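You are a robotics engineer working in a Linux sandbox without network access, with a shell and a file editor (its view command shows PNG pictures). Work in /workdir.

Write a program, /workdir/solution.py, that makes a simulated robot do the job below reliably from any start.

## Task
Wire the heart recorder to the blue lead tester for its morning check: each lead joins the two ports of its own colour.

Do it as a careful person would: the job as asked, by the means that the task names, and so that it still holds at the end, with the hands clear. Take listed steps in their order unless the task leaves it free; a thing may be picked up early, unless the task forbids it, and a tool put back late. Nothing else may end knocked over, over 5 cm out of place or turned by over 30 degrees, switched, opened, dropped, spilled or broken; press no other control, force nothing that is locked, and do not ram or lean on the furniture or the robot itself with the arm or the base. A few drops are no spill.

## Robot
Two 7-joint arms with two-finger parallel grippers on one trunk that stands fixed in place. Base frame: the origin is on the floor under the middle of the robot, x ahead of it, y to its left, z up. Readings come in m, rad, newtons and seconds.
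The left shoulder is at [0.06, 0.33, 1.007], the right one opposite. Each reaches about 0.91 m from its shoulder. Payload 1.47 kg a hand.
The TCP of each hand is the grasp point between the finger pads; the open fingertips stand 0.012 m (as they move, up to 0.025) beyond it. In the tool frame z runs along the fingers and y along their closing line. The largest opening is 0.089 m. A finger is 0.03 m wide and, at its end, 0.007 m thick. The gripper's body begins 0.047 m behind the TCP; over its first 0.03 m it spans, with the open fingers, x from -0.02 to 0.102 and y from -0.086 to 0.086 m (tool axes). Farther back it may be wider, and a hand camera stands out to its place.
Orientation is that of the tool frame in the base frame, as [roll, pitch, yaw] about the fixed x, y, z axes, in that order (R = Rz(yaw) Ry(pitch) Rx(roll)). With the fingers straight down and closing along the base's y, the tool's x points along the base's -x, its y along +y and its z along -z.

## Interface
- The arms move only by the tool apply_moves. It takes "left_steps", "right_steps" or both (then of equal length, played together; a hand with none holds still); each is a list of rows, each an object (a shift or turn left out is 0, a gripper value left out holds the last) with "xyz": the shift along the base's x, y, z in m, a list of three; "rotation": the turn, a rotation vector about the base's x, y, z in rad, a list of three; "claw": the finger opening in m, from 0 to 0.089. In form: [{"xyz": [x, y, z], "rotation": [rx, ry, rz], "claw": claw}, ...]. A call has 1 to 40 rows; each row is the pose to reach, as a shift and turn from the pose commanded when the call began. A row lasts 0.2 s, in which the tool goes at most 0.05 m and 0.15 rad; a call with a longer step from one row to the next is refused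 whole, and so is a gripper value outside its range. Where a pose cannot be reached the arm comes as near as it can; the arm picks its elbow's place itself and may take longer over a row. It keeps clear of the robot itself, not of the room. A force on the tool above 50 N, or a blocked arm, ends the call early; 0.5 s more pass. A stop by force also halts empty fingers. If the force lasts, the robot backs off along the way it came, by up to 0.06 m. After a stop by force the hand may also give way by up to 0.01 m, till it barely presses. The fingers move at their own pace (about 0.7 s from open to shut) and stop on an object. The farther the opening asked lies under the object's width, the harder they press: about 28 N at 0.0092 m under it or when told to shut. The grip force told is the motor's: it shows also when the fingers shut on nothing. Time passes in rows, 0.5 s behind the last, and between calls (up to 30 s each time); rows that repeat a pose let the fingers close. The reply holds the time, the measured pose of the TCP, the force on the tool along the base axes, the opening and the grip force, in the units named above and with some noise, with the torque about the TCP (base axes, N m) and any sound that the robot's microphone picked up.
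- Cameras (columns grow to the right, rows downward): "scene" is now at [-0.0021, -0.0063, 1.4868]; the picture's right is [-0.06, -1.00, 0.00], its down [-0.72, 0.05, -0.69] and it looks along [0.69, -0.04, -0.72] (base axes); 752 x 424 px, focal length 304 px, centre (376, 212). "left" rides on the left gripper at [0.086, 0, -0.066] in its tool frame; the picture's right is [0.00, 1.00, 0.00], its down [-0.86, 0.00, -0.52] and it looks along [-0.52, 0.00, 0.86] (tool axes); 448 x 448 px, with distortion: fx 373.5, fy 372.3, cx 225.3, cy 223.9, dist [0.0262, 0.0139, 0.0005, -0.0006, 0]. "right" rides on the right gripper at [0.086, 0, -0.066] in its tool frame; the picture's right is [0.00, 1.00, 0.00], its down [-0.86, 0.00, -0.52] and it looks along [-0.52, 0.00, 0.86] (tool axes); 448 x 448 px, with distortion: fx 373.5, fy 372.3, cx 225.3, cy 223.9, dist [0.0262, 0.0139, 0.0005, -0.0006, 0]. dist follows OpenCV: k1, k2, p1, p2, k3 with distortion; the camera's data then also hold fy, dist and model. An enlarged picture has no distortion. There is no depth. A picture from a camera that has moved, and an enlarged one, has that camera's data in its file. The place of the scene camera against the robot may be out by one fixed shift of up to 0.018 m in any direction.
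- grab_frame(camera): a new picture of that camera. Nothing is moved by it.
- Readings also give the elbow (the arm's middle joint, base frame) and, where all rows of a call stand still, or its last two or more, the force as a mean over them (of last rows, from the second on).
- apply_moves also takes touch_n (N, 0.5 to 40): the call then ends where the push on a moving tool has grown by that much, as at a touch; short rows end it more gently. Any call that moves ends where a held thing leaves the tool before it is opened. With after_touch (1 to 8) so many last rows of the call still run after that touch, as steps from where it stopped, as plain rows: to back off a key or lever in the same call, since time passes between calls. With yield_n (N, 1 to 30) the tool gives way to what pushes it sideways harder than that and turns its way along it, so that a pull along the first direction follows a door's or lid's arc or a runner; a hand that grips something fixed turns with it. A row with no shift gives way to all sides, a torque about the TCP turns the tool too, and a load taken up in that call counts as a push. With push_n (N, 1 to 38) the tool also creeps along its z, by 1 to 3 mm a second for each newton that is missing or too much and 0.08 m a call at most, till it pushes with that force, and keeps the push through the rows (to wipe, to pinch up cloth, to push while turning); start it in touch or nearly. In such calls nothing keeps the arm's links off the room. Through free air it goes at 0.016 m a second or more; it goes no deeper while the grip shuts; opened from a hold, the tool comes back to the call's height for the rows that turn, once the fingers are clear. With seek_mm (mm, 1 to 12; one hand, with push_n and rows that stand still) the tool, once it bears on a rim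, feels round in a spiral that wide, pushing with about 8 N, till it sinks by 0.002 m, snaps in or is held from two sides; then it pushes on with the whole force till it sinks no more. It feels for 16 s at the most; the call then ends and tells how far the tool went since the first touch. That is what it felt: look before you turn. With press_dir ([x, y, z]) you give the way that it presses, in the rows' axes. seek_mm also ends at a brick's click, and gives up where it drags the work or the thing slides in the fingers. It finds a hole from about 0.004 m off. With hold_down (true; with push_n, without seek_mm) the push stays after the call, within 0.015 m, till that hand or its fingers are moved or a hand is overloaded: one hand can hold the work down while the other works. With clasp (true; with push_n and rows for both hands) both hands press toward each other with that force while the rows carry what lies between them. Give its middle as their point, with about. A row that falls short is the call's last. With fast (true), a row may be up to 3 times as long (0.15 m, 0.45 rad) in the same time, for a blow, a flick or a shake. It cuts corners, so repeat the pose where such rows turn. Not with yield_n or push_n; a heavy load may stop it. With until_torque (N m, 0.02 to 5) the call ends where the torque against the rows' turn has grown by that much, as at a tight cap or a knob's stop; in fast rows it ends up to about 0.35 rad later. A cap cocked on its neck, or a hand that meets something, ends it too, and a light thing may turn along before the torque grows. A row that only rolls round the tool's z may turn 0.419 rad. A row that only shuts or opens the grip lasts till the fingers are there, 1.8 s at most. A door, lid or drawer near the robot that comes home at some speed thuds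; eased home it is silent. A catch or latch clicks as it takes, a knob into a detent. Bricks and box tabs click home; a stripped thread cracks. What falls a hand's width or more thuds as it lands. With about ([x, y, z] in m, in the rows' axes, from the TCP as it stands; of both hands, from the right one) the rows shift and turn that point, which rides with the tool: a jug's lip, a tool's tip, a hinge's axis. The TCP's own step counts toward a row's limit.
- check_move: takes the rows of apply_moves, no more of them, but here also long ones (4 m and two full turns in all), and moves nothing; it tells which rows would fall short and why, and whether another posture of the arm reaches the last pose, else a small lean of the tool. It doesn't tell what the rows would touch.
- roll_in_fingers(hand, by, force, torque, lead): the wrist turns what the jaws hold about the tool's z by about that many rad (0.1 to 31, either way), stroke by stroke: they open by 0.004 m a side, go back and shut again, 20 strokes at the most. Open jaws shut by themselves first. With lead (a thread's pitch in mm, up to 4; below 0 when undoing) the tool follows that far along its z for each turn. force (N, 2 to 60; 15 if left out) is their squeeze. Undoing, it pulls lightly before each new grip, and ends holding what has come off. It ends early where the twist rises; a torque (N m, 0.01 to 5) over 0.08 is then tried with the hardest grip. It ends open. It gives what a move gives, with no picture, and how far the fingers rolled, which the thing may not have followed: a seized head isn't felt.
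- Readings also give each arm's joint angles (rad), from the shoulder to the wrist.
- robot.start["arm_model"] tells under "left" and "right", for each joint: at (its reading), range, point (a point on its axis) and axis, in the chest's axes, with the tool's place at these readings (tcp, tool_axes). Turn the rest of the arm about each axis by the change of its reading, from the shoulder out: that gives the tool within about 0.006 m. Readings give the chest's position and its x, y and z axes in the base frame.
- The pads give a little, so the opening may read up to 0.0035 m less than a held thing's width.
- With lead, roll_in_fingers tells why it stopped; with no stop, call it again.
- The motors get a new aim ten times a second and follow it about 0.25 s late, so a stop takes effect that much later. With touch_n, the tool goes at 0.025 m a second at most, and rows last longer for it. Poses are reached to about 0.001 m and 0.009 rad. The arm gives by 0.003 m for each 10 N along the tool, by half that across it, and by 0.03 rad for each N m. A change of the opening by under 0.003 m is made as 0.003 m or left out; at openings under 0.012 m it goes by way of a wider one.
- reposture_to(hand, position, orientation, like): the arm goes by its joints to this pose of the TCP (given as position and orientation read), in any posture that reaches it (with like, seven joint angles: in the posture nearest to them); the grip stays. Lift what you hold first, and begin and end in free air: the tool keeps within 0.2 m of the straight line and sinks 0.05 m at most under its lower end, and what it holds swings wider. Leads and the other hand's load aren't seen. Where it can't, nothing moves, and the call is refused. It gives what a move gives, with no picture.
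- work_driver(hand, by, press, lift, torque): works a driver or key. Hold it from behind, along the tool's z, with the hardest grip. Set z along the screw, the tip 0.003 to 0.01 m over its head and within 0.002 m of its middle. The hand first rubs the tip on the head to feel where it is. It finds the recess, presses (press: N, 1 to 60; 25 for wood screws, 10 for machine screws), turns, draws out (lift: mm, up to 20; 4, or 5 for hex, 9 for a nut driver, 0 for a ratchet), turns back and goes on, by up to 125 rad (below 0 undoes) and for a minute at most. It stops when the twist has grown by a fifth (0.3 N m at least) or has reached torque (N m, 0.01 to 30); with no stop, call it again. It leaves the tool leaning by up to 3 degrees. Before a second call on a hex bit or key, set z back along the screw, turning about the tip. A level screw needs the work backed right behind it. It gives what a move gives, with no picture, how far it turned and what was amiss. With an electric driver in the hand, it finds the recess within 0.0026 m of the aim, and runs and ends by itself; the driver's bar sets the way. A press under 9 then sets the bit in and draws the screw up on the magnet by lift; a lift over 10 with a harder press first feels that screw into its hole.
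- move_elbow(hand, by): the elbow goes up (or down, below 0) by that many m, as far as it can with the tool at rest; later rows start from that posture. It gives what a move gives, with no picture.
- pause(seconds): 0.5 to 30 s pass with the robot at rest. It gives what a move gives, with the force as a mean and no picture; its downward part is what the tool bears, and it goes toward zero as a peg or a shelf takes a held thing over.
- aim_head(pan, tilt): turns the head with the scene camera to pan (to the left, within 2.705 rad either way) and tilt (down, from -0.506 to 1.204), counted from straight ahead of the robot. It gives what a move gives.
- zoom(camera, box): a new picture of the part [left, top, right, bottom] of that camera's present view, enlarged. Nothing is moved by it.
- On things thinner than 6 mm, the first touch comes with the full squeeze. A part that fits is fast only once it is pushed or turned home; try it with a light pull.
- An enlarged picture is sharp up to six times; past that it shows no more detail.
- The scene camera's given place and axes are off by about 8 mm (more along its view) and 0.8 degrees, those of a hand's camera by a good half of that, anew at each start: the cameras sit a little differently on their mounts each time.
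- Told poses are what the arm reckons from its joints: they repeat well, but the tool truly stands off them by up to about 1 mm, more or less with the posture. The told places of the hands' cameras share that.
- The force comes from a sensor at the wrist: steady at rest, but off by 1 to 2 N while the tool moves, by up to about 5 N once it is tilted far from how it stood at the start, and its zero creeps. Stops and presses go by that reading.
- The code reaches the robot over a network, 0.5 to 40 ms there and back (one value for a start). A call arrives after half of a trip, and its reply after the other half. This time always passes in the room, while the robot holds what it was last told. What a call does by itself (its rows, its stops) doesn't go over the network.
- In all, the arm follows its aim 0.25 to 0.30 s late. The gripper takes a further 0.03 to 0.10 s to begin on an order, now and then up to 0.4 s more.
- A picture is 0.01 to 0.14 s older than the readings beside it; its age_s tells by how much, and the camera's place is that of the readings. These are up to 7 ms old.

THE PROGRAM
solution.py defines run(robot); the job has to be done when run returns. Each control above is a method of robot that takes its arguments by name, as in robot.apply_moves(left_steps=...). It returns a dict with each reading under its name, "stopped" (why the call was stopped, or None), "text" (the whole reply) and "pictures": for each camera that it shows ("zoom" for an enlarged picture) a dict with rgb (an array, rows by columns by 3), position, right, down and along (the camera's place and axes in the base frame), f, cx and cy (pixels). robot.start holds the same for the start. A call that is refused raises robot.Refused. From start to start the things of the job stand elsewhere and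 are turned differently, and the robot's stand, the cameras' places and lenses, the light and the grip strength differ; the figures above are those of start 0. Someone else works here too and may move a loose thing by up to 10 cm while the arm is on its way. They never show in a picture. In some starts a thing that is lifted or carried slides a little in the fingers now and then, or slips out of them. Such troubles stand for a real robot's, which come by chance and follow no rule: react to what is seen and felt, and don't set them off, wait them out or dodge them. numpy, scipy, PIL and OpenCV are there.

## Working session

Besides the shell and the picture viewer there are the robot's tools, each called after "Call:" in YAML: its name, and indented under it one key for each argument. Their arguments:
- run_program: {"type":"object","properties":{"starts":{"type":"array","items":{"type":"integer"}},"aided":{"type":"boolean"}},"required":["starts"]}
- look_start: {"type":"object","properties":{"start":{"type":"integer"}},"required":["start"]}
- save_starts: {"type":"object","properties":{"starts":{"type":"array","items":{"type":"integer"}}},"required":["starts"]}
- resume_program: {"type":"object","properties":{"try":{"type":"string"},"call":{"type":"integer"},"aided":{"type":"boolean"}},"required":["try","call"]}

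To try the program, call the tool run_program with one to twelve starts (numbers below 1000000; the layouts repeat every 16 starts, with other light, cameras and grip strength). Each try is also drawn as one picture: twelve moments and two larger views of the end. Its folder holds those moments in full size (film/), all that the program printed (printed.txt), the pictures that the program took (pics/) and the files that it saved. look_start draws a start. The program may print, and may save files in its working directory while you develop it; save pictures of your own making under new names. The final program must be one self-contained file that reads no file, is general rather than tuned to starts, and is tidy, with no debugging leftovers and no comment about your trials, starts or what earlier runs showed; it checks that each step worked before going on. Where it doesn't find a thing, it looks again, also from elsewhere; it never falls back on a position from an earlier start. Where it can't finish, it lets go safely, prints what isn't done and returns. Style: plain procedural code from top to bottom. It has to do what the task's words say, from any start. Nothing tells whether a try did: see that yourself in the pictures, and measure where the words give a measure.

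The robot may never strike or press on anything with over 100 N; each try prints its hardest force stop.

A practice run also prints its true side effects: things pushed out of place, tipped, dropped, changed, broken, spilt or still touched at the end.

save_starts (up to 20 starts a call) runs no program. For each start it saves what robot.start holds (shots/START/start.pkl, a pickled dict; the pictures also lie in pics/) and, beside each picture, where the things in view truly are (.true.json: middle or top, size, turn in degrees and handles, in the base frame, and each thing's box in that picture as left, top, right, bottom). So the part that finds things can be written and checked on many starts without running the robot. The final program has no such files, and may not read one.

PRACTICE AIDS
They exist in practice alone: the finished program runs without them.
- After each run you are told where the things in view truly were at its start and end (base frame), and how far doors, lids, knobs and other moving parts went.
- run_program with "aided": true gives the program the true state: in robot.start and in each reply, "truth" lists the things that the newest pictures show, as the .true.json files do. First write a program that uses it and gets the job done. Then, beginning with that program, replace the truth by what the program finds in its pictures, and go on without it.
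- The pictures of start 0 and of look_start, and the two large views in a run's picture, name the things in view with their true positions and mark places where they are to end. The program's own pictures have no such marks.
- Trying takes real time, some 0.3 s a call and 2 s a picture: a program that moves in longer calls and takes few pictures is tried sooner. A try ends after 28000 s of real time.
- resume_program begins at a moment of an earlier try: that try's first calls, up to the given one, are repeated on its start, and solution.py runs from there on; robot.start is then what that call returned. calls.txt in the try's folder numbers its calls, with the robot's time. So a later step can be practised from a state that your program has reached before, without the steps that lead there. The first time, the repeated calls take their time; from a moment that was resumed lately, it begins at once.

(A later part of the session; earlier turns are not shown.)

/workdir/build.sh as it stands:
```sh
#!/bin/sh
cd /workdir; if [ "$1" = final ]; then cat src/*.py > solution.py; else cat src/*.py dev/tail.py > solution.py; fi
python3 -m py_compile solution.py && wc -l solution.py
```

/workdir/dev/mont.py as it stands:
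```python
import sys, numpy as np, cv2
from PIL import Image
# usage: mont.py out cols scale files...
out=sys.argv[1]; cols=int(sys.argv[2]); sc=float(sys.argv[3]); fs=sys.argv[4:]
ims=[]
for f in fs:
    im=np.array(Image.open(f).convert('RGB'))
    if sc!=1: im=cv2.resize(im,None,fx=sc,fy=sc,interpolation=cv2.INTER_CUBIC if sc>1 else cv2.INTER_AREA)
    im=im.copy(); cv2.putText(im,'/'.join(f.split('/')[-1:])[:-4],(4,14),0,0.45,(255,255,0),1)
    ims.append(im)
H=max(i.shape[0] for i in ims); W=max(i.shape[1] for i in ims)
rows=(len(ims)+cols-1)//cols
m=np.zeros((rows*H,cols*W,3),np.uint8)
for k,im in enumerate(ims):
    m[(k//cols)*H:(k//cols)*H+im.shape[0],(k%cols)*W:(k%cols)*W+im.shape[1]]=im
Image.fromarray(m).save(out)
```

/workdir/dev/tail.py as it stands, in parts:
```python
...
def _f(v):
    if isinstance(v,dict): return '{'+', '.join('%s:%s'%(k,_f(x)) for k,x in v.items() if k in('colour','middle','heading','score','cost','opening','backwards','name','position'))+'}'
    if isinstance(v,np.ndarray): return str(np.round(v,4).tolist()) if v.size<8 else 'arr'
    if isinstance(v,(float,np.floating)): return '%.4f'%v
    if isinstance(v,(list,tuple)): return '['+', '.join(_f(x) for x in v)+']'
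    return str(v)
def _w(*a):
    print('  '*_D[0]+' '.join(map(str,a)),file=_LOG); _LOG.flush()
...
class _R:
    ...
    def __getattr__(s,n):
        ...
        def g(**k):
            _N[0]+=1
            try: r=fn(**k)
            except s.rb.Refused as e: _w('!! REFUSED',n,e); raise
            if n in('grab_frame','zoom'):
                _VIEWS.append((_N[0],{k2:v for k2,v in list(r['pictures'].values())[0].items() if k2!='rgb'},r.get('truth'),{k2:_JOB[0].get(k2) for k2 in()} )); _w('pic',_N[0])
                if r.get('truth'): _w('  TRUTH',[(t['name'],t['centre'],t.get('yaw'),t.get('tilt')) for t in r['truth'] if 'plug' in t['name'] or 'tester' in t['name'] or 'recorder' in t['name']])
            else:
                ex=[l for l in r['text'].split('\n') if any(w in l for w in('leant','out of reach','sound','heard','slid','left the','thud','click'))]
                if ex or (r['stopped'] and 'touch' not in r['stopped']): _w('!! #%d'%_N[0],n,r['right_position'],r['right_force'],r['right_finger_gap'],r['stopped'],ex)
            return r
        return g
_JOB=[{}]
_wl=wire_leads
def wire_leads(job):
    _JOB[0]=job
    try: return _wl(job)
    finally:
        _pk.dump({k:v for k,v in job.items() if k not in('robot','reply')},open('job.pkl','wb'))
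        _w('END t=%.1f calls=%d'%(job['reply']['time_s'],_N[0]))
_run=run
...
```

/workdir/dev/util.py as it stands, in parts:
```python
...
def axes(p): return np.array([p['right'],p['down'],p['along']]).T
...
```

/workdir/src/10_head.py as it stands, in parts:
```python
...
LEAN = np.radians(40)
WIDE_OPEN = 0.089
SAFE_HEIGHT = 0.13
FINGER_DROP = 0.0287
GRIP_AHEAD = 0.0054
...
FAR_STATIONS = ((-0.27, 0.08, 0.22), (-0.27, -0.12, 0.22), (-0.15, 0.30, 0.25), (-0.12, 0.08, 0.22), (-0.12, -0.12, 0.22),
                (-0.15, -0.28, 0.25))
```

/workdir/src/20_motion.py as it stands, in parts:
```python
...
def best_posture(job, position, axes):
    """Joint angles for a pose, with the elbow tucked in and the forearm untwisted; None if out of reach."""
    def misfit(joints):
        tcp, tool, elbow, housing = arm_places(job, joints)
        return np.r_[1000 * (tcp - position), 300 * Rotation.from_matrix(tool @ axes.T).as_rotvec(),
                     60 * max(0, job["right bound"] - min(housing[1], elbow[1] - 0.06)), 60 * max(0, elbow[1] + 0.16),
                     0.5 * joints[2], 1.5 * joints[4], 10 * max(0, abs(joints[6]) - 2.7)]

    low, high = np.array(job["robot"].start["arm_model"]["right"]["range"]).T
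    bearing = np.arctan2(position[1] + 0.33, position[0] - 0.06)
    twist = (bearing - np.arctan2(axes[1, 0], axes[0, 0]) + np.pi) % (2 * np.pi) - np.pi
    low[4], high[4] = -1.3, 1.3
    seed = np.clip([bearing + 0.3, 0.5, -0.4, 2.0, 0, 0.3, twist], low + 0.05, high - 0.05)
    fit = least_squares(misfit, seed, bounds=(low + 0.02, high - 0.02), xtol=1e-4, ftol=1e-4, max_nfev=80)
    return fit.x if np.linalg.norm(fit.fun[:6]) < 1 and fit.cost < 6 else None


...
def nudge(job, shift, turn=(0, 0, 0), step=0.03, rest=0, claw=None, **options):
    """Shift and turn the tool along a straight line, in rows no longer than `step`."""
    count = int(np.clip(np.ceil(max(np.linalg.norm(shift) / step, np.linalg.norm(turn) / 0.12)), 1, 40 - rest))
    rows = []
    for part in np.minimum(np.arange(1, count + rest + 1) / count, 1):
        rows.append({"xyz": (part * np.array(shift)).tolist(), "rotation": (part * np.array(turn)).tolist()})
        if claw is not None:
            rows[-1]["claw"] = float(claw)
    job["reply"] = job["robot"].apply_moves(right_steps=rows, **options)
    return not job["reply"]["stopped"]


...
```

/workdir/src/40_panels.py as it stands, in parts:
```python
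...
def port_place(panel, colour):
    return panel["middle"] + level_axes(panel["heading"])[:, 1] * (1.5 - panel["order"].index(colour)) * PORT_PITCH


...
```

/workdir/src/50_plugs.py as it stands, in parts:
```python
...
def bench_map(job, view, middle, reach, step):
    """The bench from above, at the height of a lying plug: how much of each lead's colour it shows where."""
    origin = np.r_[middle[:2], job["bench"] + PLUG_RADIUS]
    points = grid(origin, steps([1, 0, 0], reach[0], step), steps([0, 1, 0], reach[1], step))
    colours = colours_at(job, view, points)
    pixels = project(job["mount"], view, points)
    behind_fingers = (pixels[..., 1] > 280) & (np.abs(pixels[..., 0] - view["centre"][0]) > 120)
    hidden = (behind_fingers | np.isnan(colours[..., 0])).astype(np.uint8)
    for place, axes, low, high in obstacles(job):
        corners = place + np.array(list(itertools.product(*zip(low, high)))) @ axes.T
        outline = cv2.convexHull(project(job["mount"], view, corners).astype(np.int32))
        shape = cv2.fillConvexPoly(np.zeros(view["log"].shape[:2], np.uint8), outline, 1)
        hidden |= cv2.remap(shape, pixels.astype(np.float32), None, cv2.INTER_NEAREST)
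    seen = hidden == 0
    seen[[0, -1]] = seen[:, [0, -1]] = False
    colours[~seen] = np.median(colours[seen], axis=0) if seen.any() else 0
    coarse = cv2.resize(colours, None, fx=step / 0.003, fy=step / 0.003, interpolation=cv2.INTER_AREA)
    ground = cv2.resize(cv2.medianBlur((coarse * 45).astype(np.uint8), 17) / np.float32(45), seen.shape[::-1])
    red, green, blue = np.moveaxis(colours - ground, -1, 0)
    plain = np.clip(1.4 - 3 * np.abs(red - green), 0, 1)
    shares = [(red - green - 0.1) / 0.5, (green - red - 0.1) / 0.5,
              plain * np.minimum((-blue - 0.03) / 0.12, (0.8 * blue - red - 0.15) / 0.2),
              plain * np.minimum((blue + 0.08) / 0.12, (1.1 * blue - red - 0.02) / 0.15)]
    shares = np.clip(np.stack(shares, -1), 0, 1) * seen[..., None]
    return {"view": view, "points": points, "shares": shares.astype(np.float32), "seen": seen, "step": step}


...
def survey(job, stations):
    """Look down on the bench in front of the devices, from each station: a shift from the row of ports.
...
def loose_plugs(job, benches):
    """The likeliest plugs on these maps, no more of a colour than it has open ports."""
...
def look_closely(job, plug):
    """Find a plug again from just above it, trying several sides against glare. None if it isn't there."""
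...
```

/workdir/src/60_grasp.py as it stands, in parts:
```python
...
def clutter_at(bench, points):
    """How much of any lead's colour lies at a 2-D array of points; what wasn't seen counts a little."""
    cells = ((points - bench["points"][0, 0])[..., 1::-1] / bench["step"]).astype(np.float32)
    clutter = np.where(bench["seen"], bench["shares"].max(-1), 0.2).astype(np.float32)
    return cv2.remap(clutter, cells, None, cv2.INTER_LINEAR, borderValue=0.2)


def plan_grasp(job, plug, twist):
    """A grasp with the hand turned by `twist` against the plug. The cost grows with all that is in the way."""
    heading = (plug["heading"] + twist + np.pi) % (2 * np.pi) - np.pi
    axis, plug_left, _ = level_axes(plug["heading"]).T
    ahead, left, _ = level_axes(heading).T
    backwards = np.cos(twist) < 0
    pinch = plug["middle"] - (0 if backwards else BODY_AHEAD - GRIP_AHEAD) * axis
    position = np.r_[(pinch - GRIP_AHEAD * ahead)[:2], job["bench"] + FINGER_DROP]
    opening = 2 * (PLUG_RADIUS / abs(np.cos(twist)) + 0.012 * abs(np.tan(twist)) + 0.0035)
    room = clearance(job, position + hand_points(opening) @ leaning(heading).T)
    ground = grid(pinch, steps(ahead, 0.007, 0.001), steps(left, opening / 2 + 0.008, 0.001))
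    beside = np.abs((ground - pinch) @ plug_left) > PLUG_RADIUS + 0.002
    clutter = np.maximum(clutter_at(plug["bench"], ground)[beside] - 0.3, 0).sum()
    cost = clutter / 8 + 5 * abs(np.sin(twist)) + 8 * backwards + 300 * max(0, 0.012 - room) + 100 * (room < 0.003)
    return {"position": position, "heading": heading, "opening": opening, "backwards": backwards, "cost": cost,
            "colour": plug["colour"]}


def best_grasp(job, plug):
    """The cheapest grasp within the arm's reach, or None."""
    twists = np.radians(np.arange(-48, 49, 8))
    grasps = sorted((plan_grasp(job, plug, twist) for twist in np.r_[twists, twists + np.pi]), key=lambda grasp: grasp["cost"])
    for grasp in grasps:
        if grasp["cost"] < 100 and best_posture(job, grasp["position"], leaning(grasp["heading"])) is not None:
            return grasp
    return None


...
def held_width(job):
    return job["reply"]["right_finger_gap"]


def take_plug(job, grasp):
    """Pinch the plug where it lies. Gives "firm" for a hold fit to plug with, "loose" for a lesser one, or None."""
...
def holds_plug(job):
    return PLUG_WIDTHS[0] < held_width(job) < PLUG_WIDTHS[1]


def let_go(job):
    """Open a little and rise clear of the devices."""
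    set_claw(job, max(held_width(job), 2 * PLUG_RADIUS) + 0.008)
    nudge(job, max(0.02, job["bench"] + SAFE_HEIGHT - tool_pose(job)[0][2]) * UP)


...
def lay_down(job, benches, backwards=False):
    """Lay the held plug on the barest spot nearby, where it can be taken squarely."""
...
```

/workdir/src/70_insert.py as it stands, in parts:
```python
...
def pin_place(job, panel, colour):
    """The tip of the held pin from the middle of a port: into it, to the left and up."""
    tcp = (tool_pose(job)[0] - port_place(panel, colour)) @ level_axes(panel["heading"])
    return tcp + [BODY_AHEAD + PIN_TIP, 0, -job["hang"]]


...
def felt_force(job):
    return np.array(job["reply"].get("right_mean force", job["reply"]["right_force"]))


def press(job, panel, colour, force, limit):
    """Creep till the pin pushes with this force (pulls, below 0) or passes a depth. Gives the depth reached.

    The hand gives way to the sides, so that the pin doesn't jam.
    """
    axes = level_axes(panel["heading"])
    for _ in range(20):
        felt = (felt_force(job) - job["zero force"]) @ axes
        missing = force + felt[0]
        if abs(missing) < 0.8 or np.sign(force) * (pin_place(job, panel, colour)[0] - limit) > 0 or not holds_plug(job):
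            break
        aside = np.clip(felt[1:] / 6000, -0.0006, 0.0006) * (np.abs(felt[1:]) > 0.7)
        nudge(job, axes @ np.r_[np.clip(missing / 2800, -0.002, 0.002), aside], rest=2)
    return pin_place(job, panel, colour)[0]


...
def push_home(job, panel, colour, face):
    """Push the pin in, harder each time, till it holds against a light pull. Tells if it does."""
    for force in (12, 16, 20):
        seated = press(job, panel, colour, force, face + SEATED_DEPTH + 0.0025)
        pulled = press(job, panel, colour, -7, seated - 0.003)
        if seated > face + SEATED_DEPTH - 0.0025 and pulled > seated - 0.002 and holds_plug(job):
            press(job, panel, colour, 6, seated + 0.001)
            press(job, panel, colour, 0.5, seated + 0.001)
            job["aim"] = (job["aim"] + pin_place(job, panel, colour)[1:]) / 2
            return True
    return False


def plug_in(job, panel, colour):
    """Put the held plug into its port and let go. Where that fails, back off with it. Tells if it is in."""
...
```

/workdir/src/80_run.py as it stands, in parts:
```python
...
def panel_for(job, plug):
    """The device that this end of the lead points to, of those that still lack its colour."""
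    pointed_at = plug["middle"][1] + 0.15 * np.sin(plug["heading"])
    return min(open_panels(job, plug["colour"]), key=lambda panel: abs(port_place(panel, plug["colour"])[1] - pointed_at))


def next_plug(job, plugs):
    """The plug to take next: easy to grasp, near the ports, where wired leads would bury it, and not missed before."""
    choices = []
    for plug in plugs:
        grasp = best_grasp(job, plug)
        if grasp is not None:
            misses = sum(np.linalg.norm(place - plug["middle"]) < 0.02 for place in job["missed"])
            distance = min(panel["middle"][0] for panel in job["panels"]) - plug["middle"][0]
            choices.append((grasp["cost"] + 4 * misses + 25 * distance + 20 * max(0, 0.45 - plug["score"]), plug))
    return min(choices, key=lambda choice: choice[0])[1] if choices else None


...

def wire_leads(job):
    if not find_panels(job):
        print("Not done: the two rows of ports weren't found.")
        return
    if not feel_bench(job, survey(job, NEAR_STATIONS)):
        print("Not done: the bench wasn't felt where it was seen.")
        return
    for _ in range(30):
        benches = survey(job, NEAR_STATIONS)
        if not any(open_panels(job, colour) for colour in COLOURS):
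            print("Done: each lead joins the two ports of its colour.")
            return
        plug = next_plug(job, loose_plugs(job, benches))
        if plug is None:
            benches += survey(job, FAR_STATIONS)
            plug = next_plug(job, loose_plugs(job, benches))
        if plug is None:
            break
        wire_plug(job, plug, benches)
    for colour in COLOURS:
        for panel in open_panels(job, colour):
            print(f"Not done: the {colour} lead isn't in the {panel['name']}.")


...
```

```bash
cd /workdir; grep -v TRUTH runs/014_start0/log.txt | cut -c1-230 | tail -52 | head -22; python3 dev/mont.py dev/a.png 3 1 $(ls runs/014_start0/pics/*right.png | tail -6)
```

```text
    pic 289
  < look_closely {colour:red, middle:[0.6535, -0.3452, 0.7463], heading:-1.4731, score:0.7608}
  > take_plug {position:[0.6541, -0.3506, 0.769], heading:1.6685, opening:0.0190, backwards:True, cost:8.0000, colour:red} #289 t=406.7
    !! #290 reposture_to [0.6392, -0.3364, 0.8405] [0.1, 0.0, 0.2] 0.089 stopped (right hand): the arm was blocked (hand on something outside); the commanded pose is now the measured one ['the right wrist leant on something, up to
  < take_plug None
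    hang 0.0232 gap 0.089
  > let_go #290 t=411.6
    !! REFUSED apply_moves 0.097 is not a number from 0 to 0.089
END t=411.6 calls=291
Traceback (most recent call last):
  File "solution.py", line 907, in run
    try: _run(_R(robot))
         ~~~~^^^^^^^^^^^
  File "solution.py", line 829, in run
    wire_leads(job)
    ~~~~~~~~~~^^^^^
  File "solution.py", line 901, in wire_leads
    try: return _wl(job)
                ~~~^^^^^
  File "solution.py", line 819, in wire_leads
    wire_plug(job, plug, benches)
    ~~~~~~~~~^^^^^^^^^^^^^^^^^^^^
```

View /workdir/dev/a.png

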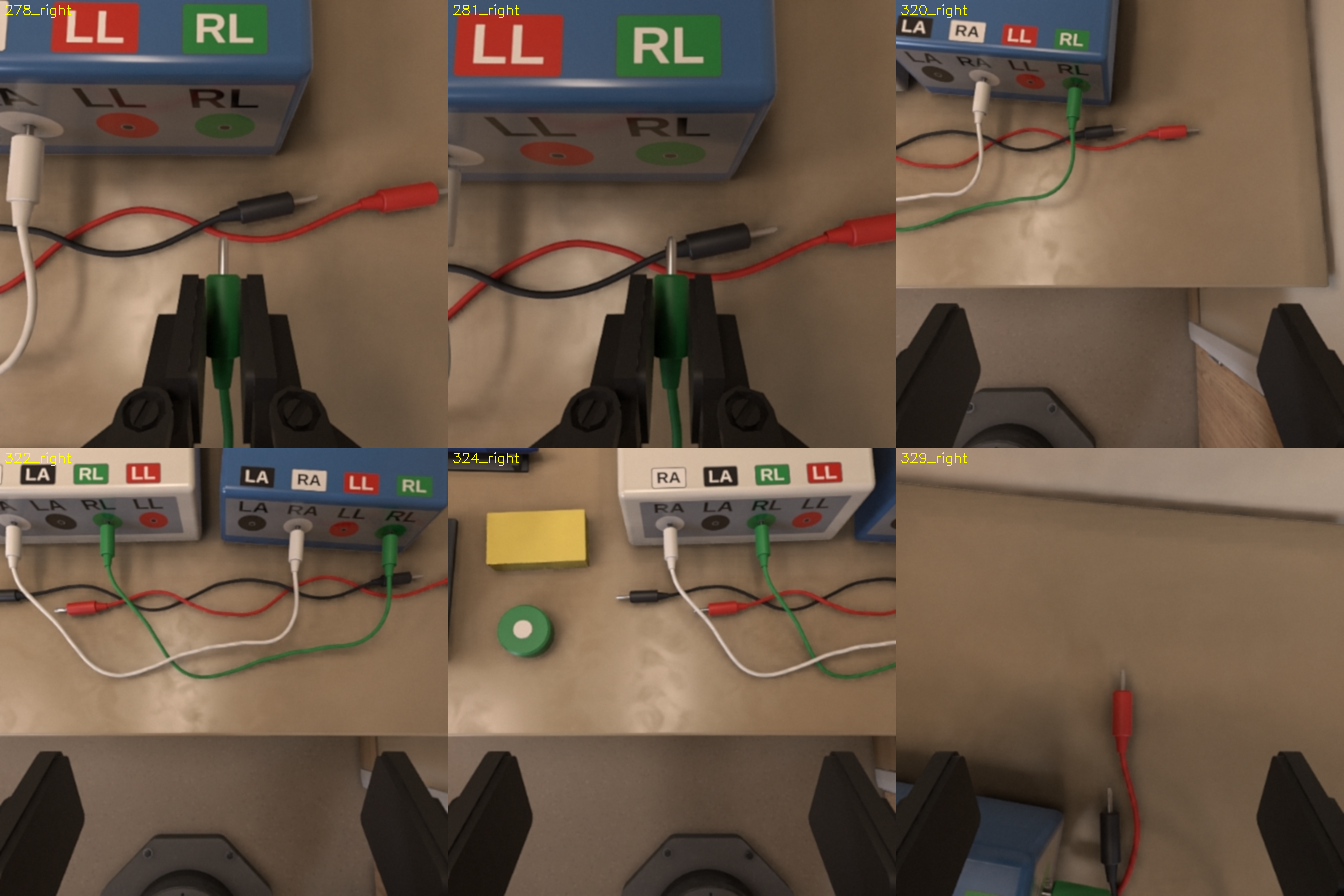

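```bash
cd /workdir; python3 - <<'EOF'
import re
def sub(f,a,b,n=1):
    s=open(f).read(); assert a in s,(f,a); open(f,'w').write(s.replace(a,b))
sub('src/20_motion.py','''    low, high = np.array(job["robot"].start["arm_model"]["right"]["range"]).T
''','''    if (position - WRIST_BACK * axes[:, 2])[1] - 0.06 < job["right bound"]:
        return None
    low, high = np.array(job["robot"].start["arm_model"]["right"]["range"]).T
''')
sub('src/10_head.py','WIDE_OPEN = 0.089\n','WIDE_OPEN = 0.089\nWRIST_BACK = 0.28\n')
sub('src/20_motion.py','rows[-1]["claw"] = float(claw)','rows[-1]["claw"] = min(float(claw), WIDE_OPEN)')
sub('src/50_plugs.py','''    return {"view": view, "points": points, "shares": shares.astype(np.float32), "seen": seen, "step": step}''','''    return {"view": view, "points": points, "step": step, "seen": seen, "shares": shares.astype(np.float32),
            "clutter": np.where(seen, shares.max(-1), 0.2).astype(np.float32)}''')
sub('src/60_grasp.py','''    clutter = np.where(bench["seen"], bench["shares"].max(-1), 0.2).astype(np.float32)
    return cv2.remap(clutter, cells''','''    return cv2.remap(bench["clutter"], cells''')
sub('src/60_grasp.py','''    clutter = np.maximum(clutter_at(plug["bench"], ground)[beside] - 0.3, 0).sum()
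    cost = clutter / 8 + 5''','''    clutter = np.maximum(clutter_at(plug["bench"], ground)[beside] - 0.3, 0).sum() / 8
    cost = clutter + 5''')
sub('src/60_grasp.py','''"cost": cost,
            "colour": plug["colour"]}''','''"clutter": clutter,
            "cost": cost}''')
sub('src/60_grasp.py','''    twists = np.radians(np.arange(-48, 49, 8))
    grasps = sorted((plan_grasp(job, plug, twist) for twist in np.r_[twists, twists + np.pi])''','''    grasps = sorted((plan_grasp(job, plug, twist) for twist in np.r_[TWISTS, TWISTS + np.pi])''')
sub('src/10_head.py','WRIST_BACK = 0.28\n','WRIST_BACK = 0.28\nTWISTS = np.radians(np.arange(-48, 49, 8))\n')
sub('src/70_insert.py','''    for _ in range(20):
        felt = (felt_force(job) - job["zero force"]) @ axes
        missing = force + felt[0]
        if abs(missing) < 0.8 or np.sign(force) * (pin_place(job, panel, colour)[0] - limit) > 0 or not holds_plug(job):
            break
        aside = np.clip(felt[1:] / 6000, -0.0006, 0.0006) * (np.abs(felt[1:]) > 0.7)
        nudge(job, axes @ np.r_[np.clip(missing / 2800, -0.002, 0.002), aside], rest=2)''','''    way = np.sign(force + (felt_force(job) - job["zero force"]) @ axes[:, 0])
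    for _ in range(20):
        felt = (felt_force(job) - job["zero force"]) @ axes
        missing = way * (force + felt[0])
        if missing < 0.7 or way * (pin_place(job, panel, colour)[0] - limit) > 0 or not holds_plug(job):
            break
        aside = np.clip(felt[1:] / 8000, -0.0004, 0.0004) * (np.abs(felt[1:]) > 0.7)
        nudge(job, axes @ np.r_[way * min(0.0003 + missing / 2800, 0.002), aside], rest=2)''')
sub('src/70_insert.py','press(job, panel, colour, 0.5, seated + 0.001)','press(job, panel, colour, 0.5, seated - 0.002)')
s=open('src/80_run.py').read()
i=s.index('def next_plug'); j=s.index('def wire_leads')
s=s[:i]+'''def hindrance(job, plug, other):
    """How much harder the other plug is to take once this one is in its port."""
    panel = panel_for(job, plug)
    before = min(plan_grasp(job, other, twist)["cost"] for twist in TWISTS)
    panel["plugged"].append(plug["colour"])
    after = min(plan_grasp(job, other, twist)["cost"] for twist in TWISTS)
    panel["plugged"].pop()
    left, right = (port_place(device, plug["colour"])[1] for device in job["panels"])
    under_lead = right - 0.02 < other["middle"][1] < left + 0.02
    return after - before + 1.5 * under_lead


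def next_plug(job, plugs):
    """The plug to take next, and whether it is only to be moved out of the way; None if none can be taken.

    Those go first that lie clear of cables, weren't missed before and hinder the others least.
    """
    plugs = [dict(plug, grasp=best_grasp(job, plug)) for plug in plugs]
    plugs = [plug for plug in plugs if plug["grasp"] is not None]
    choices = []
    for plug in plugs:
        harms = [0 if other is plug else hindrance(job, plug, other) for other in plugs]
        misses = sum(np.linalg.norm(place - plug["middle"]) < 0.02 for place in job["missed"])
        cost = plug["grasp"]["clutter"] + sum(harms) + 4 * misses + 20 * max(0, 0.45 - plug["score"]) - 20 * plug["middle"][0]
        shuts_in = max(harms) > 50
        choices.append((cost, plugs[np.argmax(harms)] if shuts_in else plug, shuts_in))
    return min(choices, key=lambda choice: choice[0])[1:] if choices else None


def wire_plug(job, plug, only_move, benches):
    """One go at a plug: look closely, take it, and plug it in, or else lay it where it can be taken better."""
    job["missed"].append(plug["middle"])
    plug = look_closely(job, plug)
    grasp = plug and best_grasp(job, plug)
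    if grasp is None:
        return
    hold = take_plug(job, grasp)
    if hold == "firm" and not only_move and plug_in(job, panel_for(job, plug), plug["colour"]):
        return
    if hold is not None and held_width(job) > 0.002:
        lay_down(job, benches, grasp["backwards"])
    else:
        let_go(job)


'''+s[j:]
s=s.replace('''        plug = next_plug(job, loose_plugs(job, benches))
        if plug is None:
            benches += survey(job, FAR_STATIONS)
            plug = next_plug(job, loose_plugs(job, benches))
        if plug is None:
            break
        wire_plug(job, plug, benches)''','''        choice = next_plug(job, loose_plugs(job, benches))
        if choice is None:
            benches += survey(job, FAR_STATIONS)
            choice = next_plug(job, loose_plugs(job, benches))
        if choice is None:
            break
        wire_plug(job, *choice, benches)''')
open('src/80_run.py','w').write(s)
sub('dev/tail.py',"'touch' not in r['stopped']","'as was asked' not in r['stopped']")
sub('dev/tail.py',"'cost','opening'","'cost','clutter','opening'")
sub('dev/tail.py',"        _w('END t=%.1f calls=%d'%(job['reply']['time_s'],_N[0]))","        _w('END t=%.1f calls=%d real=%.0f cpu=%.0f'%(job['reply']['time_s'],_N[0],_tm.time()-_T0,_tm.process_time()))")
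sub('dev/tail.py',"_JOB=[{}]","_JOB=[{}]; _T0=_tm.time()")
EOF
cat > dev/sum.py <<'EOF'
import sys,re,glob
# one line for each go at a plug
for d in sys.argv[1:]:
  for f in sorted(glob.glob('/workdir/runs/%s*/log.txt'%d)):
    print('==',f.split('/')[-2]); cur=None; probes=0
    for l in open(f):
        s=l.strip()
        g=lambda k:(re.search(k+r':(\[[^\]]*\]|[^,}]*)',s) or [0,'?'])[1]
        if s.startswith('= next_plug'):
            cur=['%-5s'%g('colour'),'%s'%g('middle')[:-9].replace('0.','.')+']','MOVE' if s.endswith('True]') else '']; probes=0
            if 'None' in s[:20]: print('  no plug'); cur=None
        elif s.startswith('> wire_plug'): cur.append(s.split()[2])
        elif s.startswith('< look_closely'): cur.append('nolook' if 'None' in s else 's'+g('score')[1:4]); h=g('heading')
        elif s.startswith('> take_plug'): cur.append('h%d tw%d c%s/%s'%(float(h)*57.3,(float(g('heading'))-float(h))*57.3,g('clutter')[:3],g('cost')[:4]))
        elif s.startswith('= touch_down') and cur is not None: cur.append('z'+(s.split('d=')[1][:7] if 'd=' in s else 'None'))
        elif s.startswith('< take_plug'): cur.append(s.split()[2])
        elif s.startswith('hang'): cur.append('g'+s.split()[3])
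        elif s.startswith('< face_port') and 'False' in s: cur.append('NOFACE')
        elif s.startswith('< carry') and 'False' in s: cur.append('NOCARRY')
        elif s.startswith('press 3.5'): probes+=1
        elif s.startswith('< find_hole'): cur.append('p%d face%s'%(probes-1,s.split()[2]))
        elif re.match(r'press (1\d|2\d|-\d)',s): cur.append('%s>%s'%(s.split()[1][:-2],s.split('[')[1].split(',')[0]))
        elif s.startswith('< plug_in'): cur.append('OK' if 'True' in s else 'FAIL')
        elif s.startswith('> lay_down'): cur.append('LAY')
        elif s.startswith('< wire_plug'): print('  ',*cur); cur=None
        elif s.startswith('!!') or s.startswith('END') or 'Error' in s or s.startswith('Refused'): print('    ',s[:230])
EOF
./build.sh
```

```text
929 solution.py
```

Call:
run_program:
  starts: [0,1,2,3]
  aided: true

```text
start 0: the program ran to its end; ended at 1239 s after 935 calls; force stops 0; side effects: none; picture: runs/015_start0/film.png
truly, at the start (base frame, m): green lead middle [0.546, -0.152, 0.742]; green plug middle [0.564, 0.042, 0.746], turned -119.0 degrees; green plug middle [0.529, -0.347, 0.746], turned 0.0 degrees; white lead middle [0.585, -0.051, 0.743]; white plug middle [0.576, 0.14, 0.746], turned -2.0 degrees; white plug middle [0.581, -0.242, 0.746], turned -10.0 degrees; red lead middle [0.638, -0.152, 0.743]; red plug middle [0.624, 0.041, 0.746], turned -4.0 degrees; red plug middle [0.654, -0.345, 0.746], turned 76.0 degrees; black lead middle [0.642, -0.077, 0.743]; black plug middle [0.637, 0.119, 0.746], turned 14.0 degrees; black plug middle [0.654, -0.272, 0.746], turned -23.0 degrees; round tape measure middle [0.6, 0.23, 0.749], turned -90.0 degrees
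truly, at the end (base frame, m): green lead middle [0.593, -0.123, 0.764]; green plug middle [0.678, 0.006, 0.782], turned 95.0 degrees; green plug middle [0.67, -0.251, 0.782], turned -111.0 degrees; white lead middle [0.59, -0.041, 0.765]; white plug middle [0.676, 0.09, 0.781], turned -83.0 degrees; white plug middle [0.673, -0.167, 0.781], turned -102.0 degrees; red lead middle [0.58, -0.107, 0.763]; red plug middle [0.68, -0.035, 0.782], turned -84.0 degrees; red plug middle [0.67, -0.21, 0.781], turned 89.0 degrees; black lead middle [0.587, -0.05, 0.766]; black plug middle [0.678, 0.049, 0.782], turned -88.0 degrees; black plug middle [0.675, -0.127, 0.781], turned -91.0 degrees; lead tester middle [0.759, -0.194, 0.783], turned -94.0 degrees; small ward tablet middle [0.645, 0.405, 0.802], turned 180.0 degrees
Done: each lead joins the two ports of its colour.

start 1: the program ran to its end; ended at 735 s after 539 calls; force stops 0; side effects: none; picture: runs/015_start1/film.png
truly, at the start (base frame, m): green lead middle [0.558, -0.301, 0.742]; green plug middle [0.565, -0.107, 0.746], turned -1.0 degrees; green plug middle [0.564, -0.495, 0.746], turned 8.0 degrees; white lead middle [0.596, -0.224, 0.742]; white plug middle [0.584, -0.03, 0.746], turned 5.0 degrees; white plug middle [0.595, -0.418, 0.746], turned -3.0 degrees; red lead middle [0.641, -0.351, 0.742]; red plug middle [0.614, -0.157, 0.746], turned 14.0 degrees; red plug middle [0.667, -0.545, 0.746], turned 14.0 degrees; black lead middle [0.618, -0.113, 0.742]; black plug middle [0.544, 0.069, 0.746], turned 24.0 degrees; black plug middle [0.672, -0.301, 0.746], turned 24.0 degrees; round tape measure middle [0.6, 0.08, 0.749], turned -90.0 degrees; rounds card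 middle [0.645, 0.179, 0.797], turned -180.0 degrees; small ward tablet middle [0.645, 0.255, 0.802], turned -180.0 degrees; thick memo pad middle [0.695, 0.073, 0.748], turned -87.0 degrees
truly, at the end (base frame, m): green lead middle [0.615, -0.278, 0.76]; green plug middle [0.699, -0.145, 0.781], turned 52.0 degrees; green plug middle [0.696, -0.403, 0.782], turned 91.0 degrees; white lead middle [0.616, -0.195, 0.765]; white plug middle [0.694, -0.061, 0.781], turned -66.0 degrees; white plug middle [0.706, -0.32, 0.782], turned -126.0 degrees; red lead middle [0.611, -0.28, 0.76]; red plug middle [0.702, -0.186, 0.782], turned -80.0 degrees; red plug middle [0.703, -0.362, 0.782], turned 90.0 degrees; black lead middle [0.615, -0.184, 0.776]; black plug middle [0.698, -0.103, 0.782], turned -88.0 degrees; black plug middle [0.707, -0.278, 0.782], turned -105.0 degrees; lead tester middle [0.788, -0.348, 0.783], turned -95.0 degrees; orange clipboard pen flap middle [0.587, 0.46, 0.793], turned to 90.0 degrees (shut 0.0, open 91.0)
truly, parts that move: orange clipboard pen flap turns from 0 (shut) to 91 (open) degrees: 90 at the start, 90 to 90 on the way, 90 at the end
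Done: each lead joins the two ports of its colour.

start 2: the program ran to its end; ended at 693 s after 531 calls; force stops 0; side effects: none; picture: runs/015_start2/film.png
truly, at the start (base frame, m): green lead middle [0.669, -0.386, 0.742]; green plug middle [0.669, -0.19, 0.746], turned 6.0 degrees; green plug middle [0.669, -0.582, 0.746], turned 6.0 degrees; white lead middle [0.56, -0.229, 0.742]; white plug middle [0.542, -0.034, 0.746], turned 11.0 degrees; white plug middle [0.578, -0.424, 0.746], turned 11.0 degrees; red lead middle [0.633, -0.307, 0.743]; red plug middle [0.63, -0.111, 0.746], turned 4.0 degrees; red plug middle [0.632, -0.503, 0.746], turned 5.0 degrees; black lead middle [0.622, -0.192, 0.742]; black plug middle [0.595, 0.002, 0.746], turned 14.0 degrees; black plug middle [0.649, -0.386, 0.746], turned 15.0 degrees; round tape measure middle [0.6, 0.08, 0.749], turned -90.0 degrees; rounds card middle [0.645, 0.179, 0.797], turned -180.0 degrees; thick memo pad middle [0.695, 0.073, 0.748], turned -87.0 degrees; small ward tablet middle [0.645, 0.255, 0.802], turned -180.0 degrees
truly, at the end (base frame, m): green lead middle [0.607, -0.309, 0.751]; green plug middle [0.684, -0.16, 0.746], turned -39.0 degrees; white lead middle [0.611, -0.209, 0.767]; white plug middle [0.682, -0.076, 0.782], turned -94.0 degrees; red lead middle [0.594, -0.309, 0.759]; red plug middle [0.685, -0.201, 0.781], turned 82.0 degrees; black lead middle [0.601, -0.203, 0.759]; black plug middle [0.684, -0.118, 0.782], turned 80.0 degrees; round tape measure middle [0.6, 0.08, 0.749], turned -90.0 degrees; rounds card middle [0.645, 0.179, 0.797], turned -180.0 degrees; thick memo pad middle [0.695, 0.073, 0.748], turned -87.0 degrees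; small ward tablet middle [0.645, 0.255, 0.802], turned -180.0 degrees; desk file holder middle [0.645, 0.22, 0.76], turned -90.0 degrees; chart marker middle [0.791, 0.145, 0.758], turned -90.0 degrees; chart marker middle [0.835, 0.145, 0.758], turned -90.0 degrees; heart recorder middle [0.822, -0.134, 0.783], turned -88.0 degrees
truly, parts that move: orange clipboard pen flap turns from 0 (shut) to 91 (open) degrees: 90 at the start, 90 to 90 on the way, 90 at the end
Not done: the green lead isn't in the recorder.

start 3: the program ran to its end; ended at 814 s after 561 calls; force stops 0; side effects: none; picture: runs/015_start3/film.png
truly, at the start (base frame, m): green lead middle [0.551, -0.2, 0.742]; green plug middle [0.544, -0.004, 0.746], turned 8.0 degrees; green plug middle [0.557, -0.396, 0.746], turned 8.0 degrees; white lead middle [0.582, -0.093, 0.742]; white plug middle [0.578, 0.103, 0.746], turned 7.0 degrees; white plug middle [0.585, -0.289, 0.746], turned 7.0 degrees; red lead middle [0.628, -0.075, 0.742]; red plug middle [0.626, 0.121, 0.746], turned 6.0 degrees; red plug middle [0.63, -0.271, 0.746], turned 7.0 degrees; black lead middle [0.658, -0.078, 0.742]; black plug middle [0.658, 0.118, 0.746], turned 5.0 degrees; black plug middle [0.658, -0.274, 0.746], turned 6.0 degrees; round tape measure middle [0.6, 0.23, 0.749], turned -90.0 degrees; rounds card middle [0.645, 0.328, 0.797], turned 180.0 degrees; thick memo pad middle [0.695, 0.223, 0.748], turned -87.0 degrees; small ward tablet middle [0.645, 0.405, 0.802], turned 180.0 degrees
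truly, at the end (base frame, m): green lead middle [0.603, -0.135, 0.765]; green plug middle [0.672, 0.004, 0.782], turned 79.0 degrees; green plug middle [0.69, -0.265, 0.782], turned -91.0 degrees; white lead middle [0.608, -0.055, 0.758]; white plug middle [0.676, 0.088, 0.781], turned -81.0 degrees; white plug middle [0.693, -0.181, 0.782], turned -96.0 degrees; red lead middle [0.593, -0.115, 0.76]; red plug middle [0.669, -0.037, 0.781], turned -81.0 degrees; red plug middle [0.69, -0.223, 0.782], turned -97.0 degrees; black lead middle [0.636, -0.096, 0.758]; black plug middle [0.654, 0.071, 0.746], turned 175.0 degrees; black plug middle [0.697, -0.139, 0.782], turned -14.0 degrees; lead tester middle [0.779, -0.205, 0.783], turned -92.0 degrees; heart recorder middle [0.81, 0.018, 0.783], turned -93.0 degrees; small ward tablet middle [0.645, 0.405, 0.802], turned 180.0 degrees
Not done: the black lead isn't in the recorder.
```

```bash
cd /workdir; python3 dev/sum.py 015
```

```text
== 015_start0
   red   [.6247, .0388]  #34 s.82 h95 tw-8 c13./15.4 z0.0008 firm g0.0122 p1 face0.0014 12>10.9 -7>10.6 OK
   black [.6364, .1168]  #90 s.72 h92 tw-40 c2.3/5.55 z0.0012 firm g0.0125 p30 faceNone FAIL LAY z0.0043
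   white [.5763, .1394]  #249 s.60 h87 tw0 c0.0/0.00 z0.0004 firm g0.0125 p1 face0.0008 12>9.7 -7>6.2 16>10.2 -7>7.1 20>11.6 -7>6.8 FAIL LAY z0.0010
   black [.6499, .073]  #340 s.72 h21 tw0 c4.9/4.95 z0.0006 firm g0.0125 p1 face-0.0005 12>9.0 -7>8.6 OK
   white [.6242, .0923]  #393 s.79 h17 tw0 c0.0/0.00 z0.0007 firm g0.0125 p1 face-0.0002 12>8.8 -7>8.3 OK
   white [.5812, -.2396]  #449 s.77 h-90 tw0 c0.0/0.00 z0.0005 firm g0.0125 p1 face0.0004 12>8.8 -7>5.6 16>8.9 -7>5.9 20>9.8 -7>9.0 OK
   black [.6421, -.2683]  #538 s.71 h-74 tw16 c0.9/4.24 z0.0006 firm g0.0125 p3 face-0.0004 12>6.9 -7>6.3 OK
   red   [.652, -.3354]  #600 s.74 h-67 tw32 c0.0/2.64 z0.0007 firm g0.0125 p25 face0.0003 12>5.0 -7>0.9 16>12.3 -7>8.2 20>12.2 -7>8.3 FAIL LAY z0.0114
   red   [.5824, -.2634]  #763 s.70 h-4 tw0 c3.9/3.91 z0.0005 firm g0.0122 p1 face-0.0001 12>8.5 -7>7.8 OK
   green [.5291, -.3423]  #817 s.71 h-92 tw0 c0.0/0.00 z0.0003 firm g0.0125 p1 face-0.0005 12>11.3 -7>10.8 OK
   green [.5471, .0428]  #874 s.78 h101 tw15 c0.4/2.07 z0.0006 firm g0.0125 p1 face-0.0018 12>6.8 -7>6.1 OK
     END t=1238.6 calls=935 real=1943 cpu=53
== 015_start1
     !! #68 apply_moves [0.6853, -0.3583, 0.8053] [-7.1, 1.2, 1.1] 0.0124 None ['heard: snap']
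   red   [.6679, -.5438]  #34 s.80 h-81 tw15 c0.1/1.54 z0.0000 firm g0.0129 p1 face-0.0018 12>10.7 -7>10.2 OK
   black [.6721, -.297]  #90 s.76 h-76 tw16 c0.0/1.97 z0.0001 firm g0.0124 p1 face-0.0017 12>7.6 -7>7.0 OK
   green [.5638, -.4935]  #148 s.71 h-88 tw0 c0.0/0.00 z-0.0000 firm g0.0124 p1 face-0.0005 12>9.5 -7>5.5 16>9.2 -7>8.1 OK
   green [.5658, -.0992]  #220 s.80 h71 tw0 c4.0/4.07 z0.0010 firm g0.0124 p1 face-0.0001 12>8.3 -7>7.7 OK
   white [.5955, -.4156]  #276 s.73 h-93 tw7 c0.0/0.69 z-0.0000 firm g0.0129 p1 face-0.0018 12>10.4 -7>9.9 OK
   red   [.6014, -.086]  #334 s.74 h120 tw-7 c12./14.7 z0.0009 firm g0.0124 p1 face-0.0007 12>8.2 -7>7.7 OK
   black [.6199, -.0642]  #390 s.68 h111 tw-15 c2.7/4.10 z0.0013 firm g0.0124 p3 face-0.0024 12>3.3 -7>2.9 16>7.6 -7>7.1 OK
  no plug
   white [.5776, -.0365]  #482 s.73 h70 tw0 c0.0/0.00 z0.0012 firm g0.0124 p1 face-0.0008 12>7.5 -7>6.6 OK
     END t=735.3 calls=539 real=1096 cpu=47
== 015_start2
   red   [.6329, -.1159]  #32 s.79 h90 tw0 c9.5/10.5 z0.0003 firm g0.0124 p1 face-0.0005 12>8.0 -7>5.0 16>7.9 -7>4.8 20>8.4 -7>7.6 OK
   black [.5961, -.0017]  #119 s.76 h98 tw0 c1.2/1.23 z0.0002 firm g0.0124 p1 face-0.0005 12>8.5 -7>8.3 OK
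   black [.6494, -.39]  #177 s.67 h-61 tw0 c0.0/0.03 z0.0005 firm g0.0124 p1 face-0.0001 12>8.5 -7>4.7 16>9.0 -7>8.2 OK
   green [.671, -.5845]  #247 s.81 h-90 tw24 c0.0/2.04 z0.0011 firm g0.0124 p1 face-0.0000 12>7.8 -7>2.3 16>8.1 -7>7.0 OK
   red   [.6406, -.5204]  #321 s.76 h-79 tw0 c0.0/0.03 z0.0003 firm g0.0124 p1 face-0.0007 12>7.7 -7>-0.0 16>7.9 -7>7.0 OK
   white [.576, -.4247]  #398 s.71 h-82 tw0 c0.0/0.00 z0.0004 firm g0.0124 p1 face0.0004 12>8.9 -7>8.2 OK
   white [.5424, -.0328]  #453 s.61 h82 tw0 c0.0/0.00 z0.0002 firm g0.0124 p1 face0.0009 12>10.4 -7>7.1 16>10.3 -7>9.4 OK
  no plug
  no plug
     END t=693.1 calls=531 real=954 cpu=43
== 015_start3
   green [.5438, -.0051]  #32 s.73 h92 tw0 c1.2/1.26 z0.0002 firm g0.0125 p1 face0.0003 12>9.1 -7>8.7 OK
   black [.6565, -.2708]  #88 s.69 h-89 tw48 c10./14.3 z0.0079 None g0.0
   black [.6576, -.2738]  #108 s.73 h-88 tw48 c8.2/12.8 z0.0039 None g0.0
   red   [.6255, .1186]  #128 s.80 h91 tw-7 c8.5/10.4 z-0.0004 firm g0.0125 p1 face0.0017 12>10.1 -7>9.8 OK
   white [.5785, .1017]  #184 s.45 h90 tw0 c0.0/0.00 z-0.0003 firm g0.0125 p1 face0.0013 12>9.8 -7>2.0 16>10.4 -7>6.7 20>11.0 -7>10.4 OK
   white [.5796, -.243]  #281 s.73 h-82 tw0 c0.0/0.00 z0.0006 firm g0.0125 p1 face-0.0001 12>10.0 -7>9.6 OK
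   black [.6631, -.2763]  #336 s.79 h-73 tw48 c3.9/9.73 z0.0022 None g0.0
   black [.6747, -.2754]  #356 s.77 h-59 tw48 c0.0/5.23 z0.0007 firm g0.0116 NOCARRY NOFACE FAIL
     !! #372 reposture_to [0.53, -0.2479, 0.8967] [0.4, 0.1, 0.2] 0.0887 stopped (right hand): the arm was blocked (forearm on something outside); the commanded pose is now the measured one ['the right forearm leant on something, up to
   black [.6787, -.2737]  #376 s.74 h-40 tw0 c0.3/2.99 z0.0001 firm g0.0125 p1 face-0.0011 12>11.2 -7>10.9 OK
   red   [.6349, -.2782]  #432 s.83 h-79 tw0 c0.1/0.10 z0.0007 firm g0.0125 p1 face0.0010 12>9.6 -7>8.9 OK
   green [.5491, -.3159]  #489 s.76 h-86 tw0 c0.0/0.00 z0.0006 firm g0.0125 p1 face-0.0001 12>9.5 -7>9.0 OK
  no plug
  no plug
     END t=813.9 calls=561 real=1033 cpu=57
```

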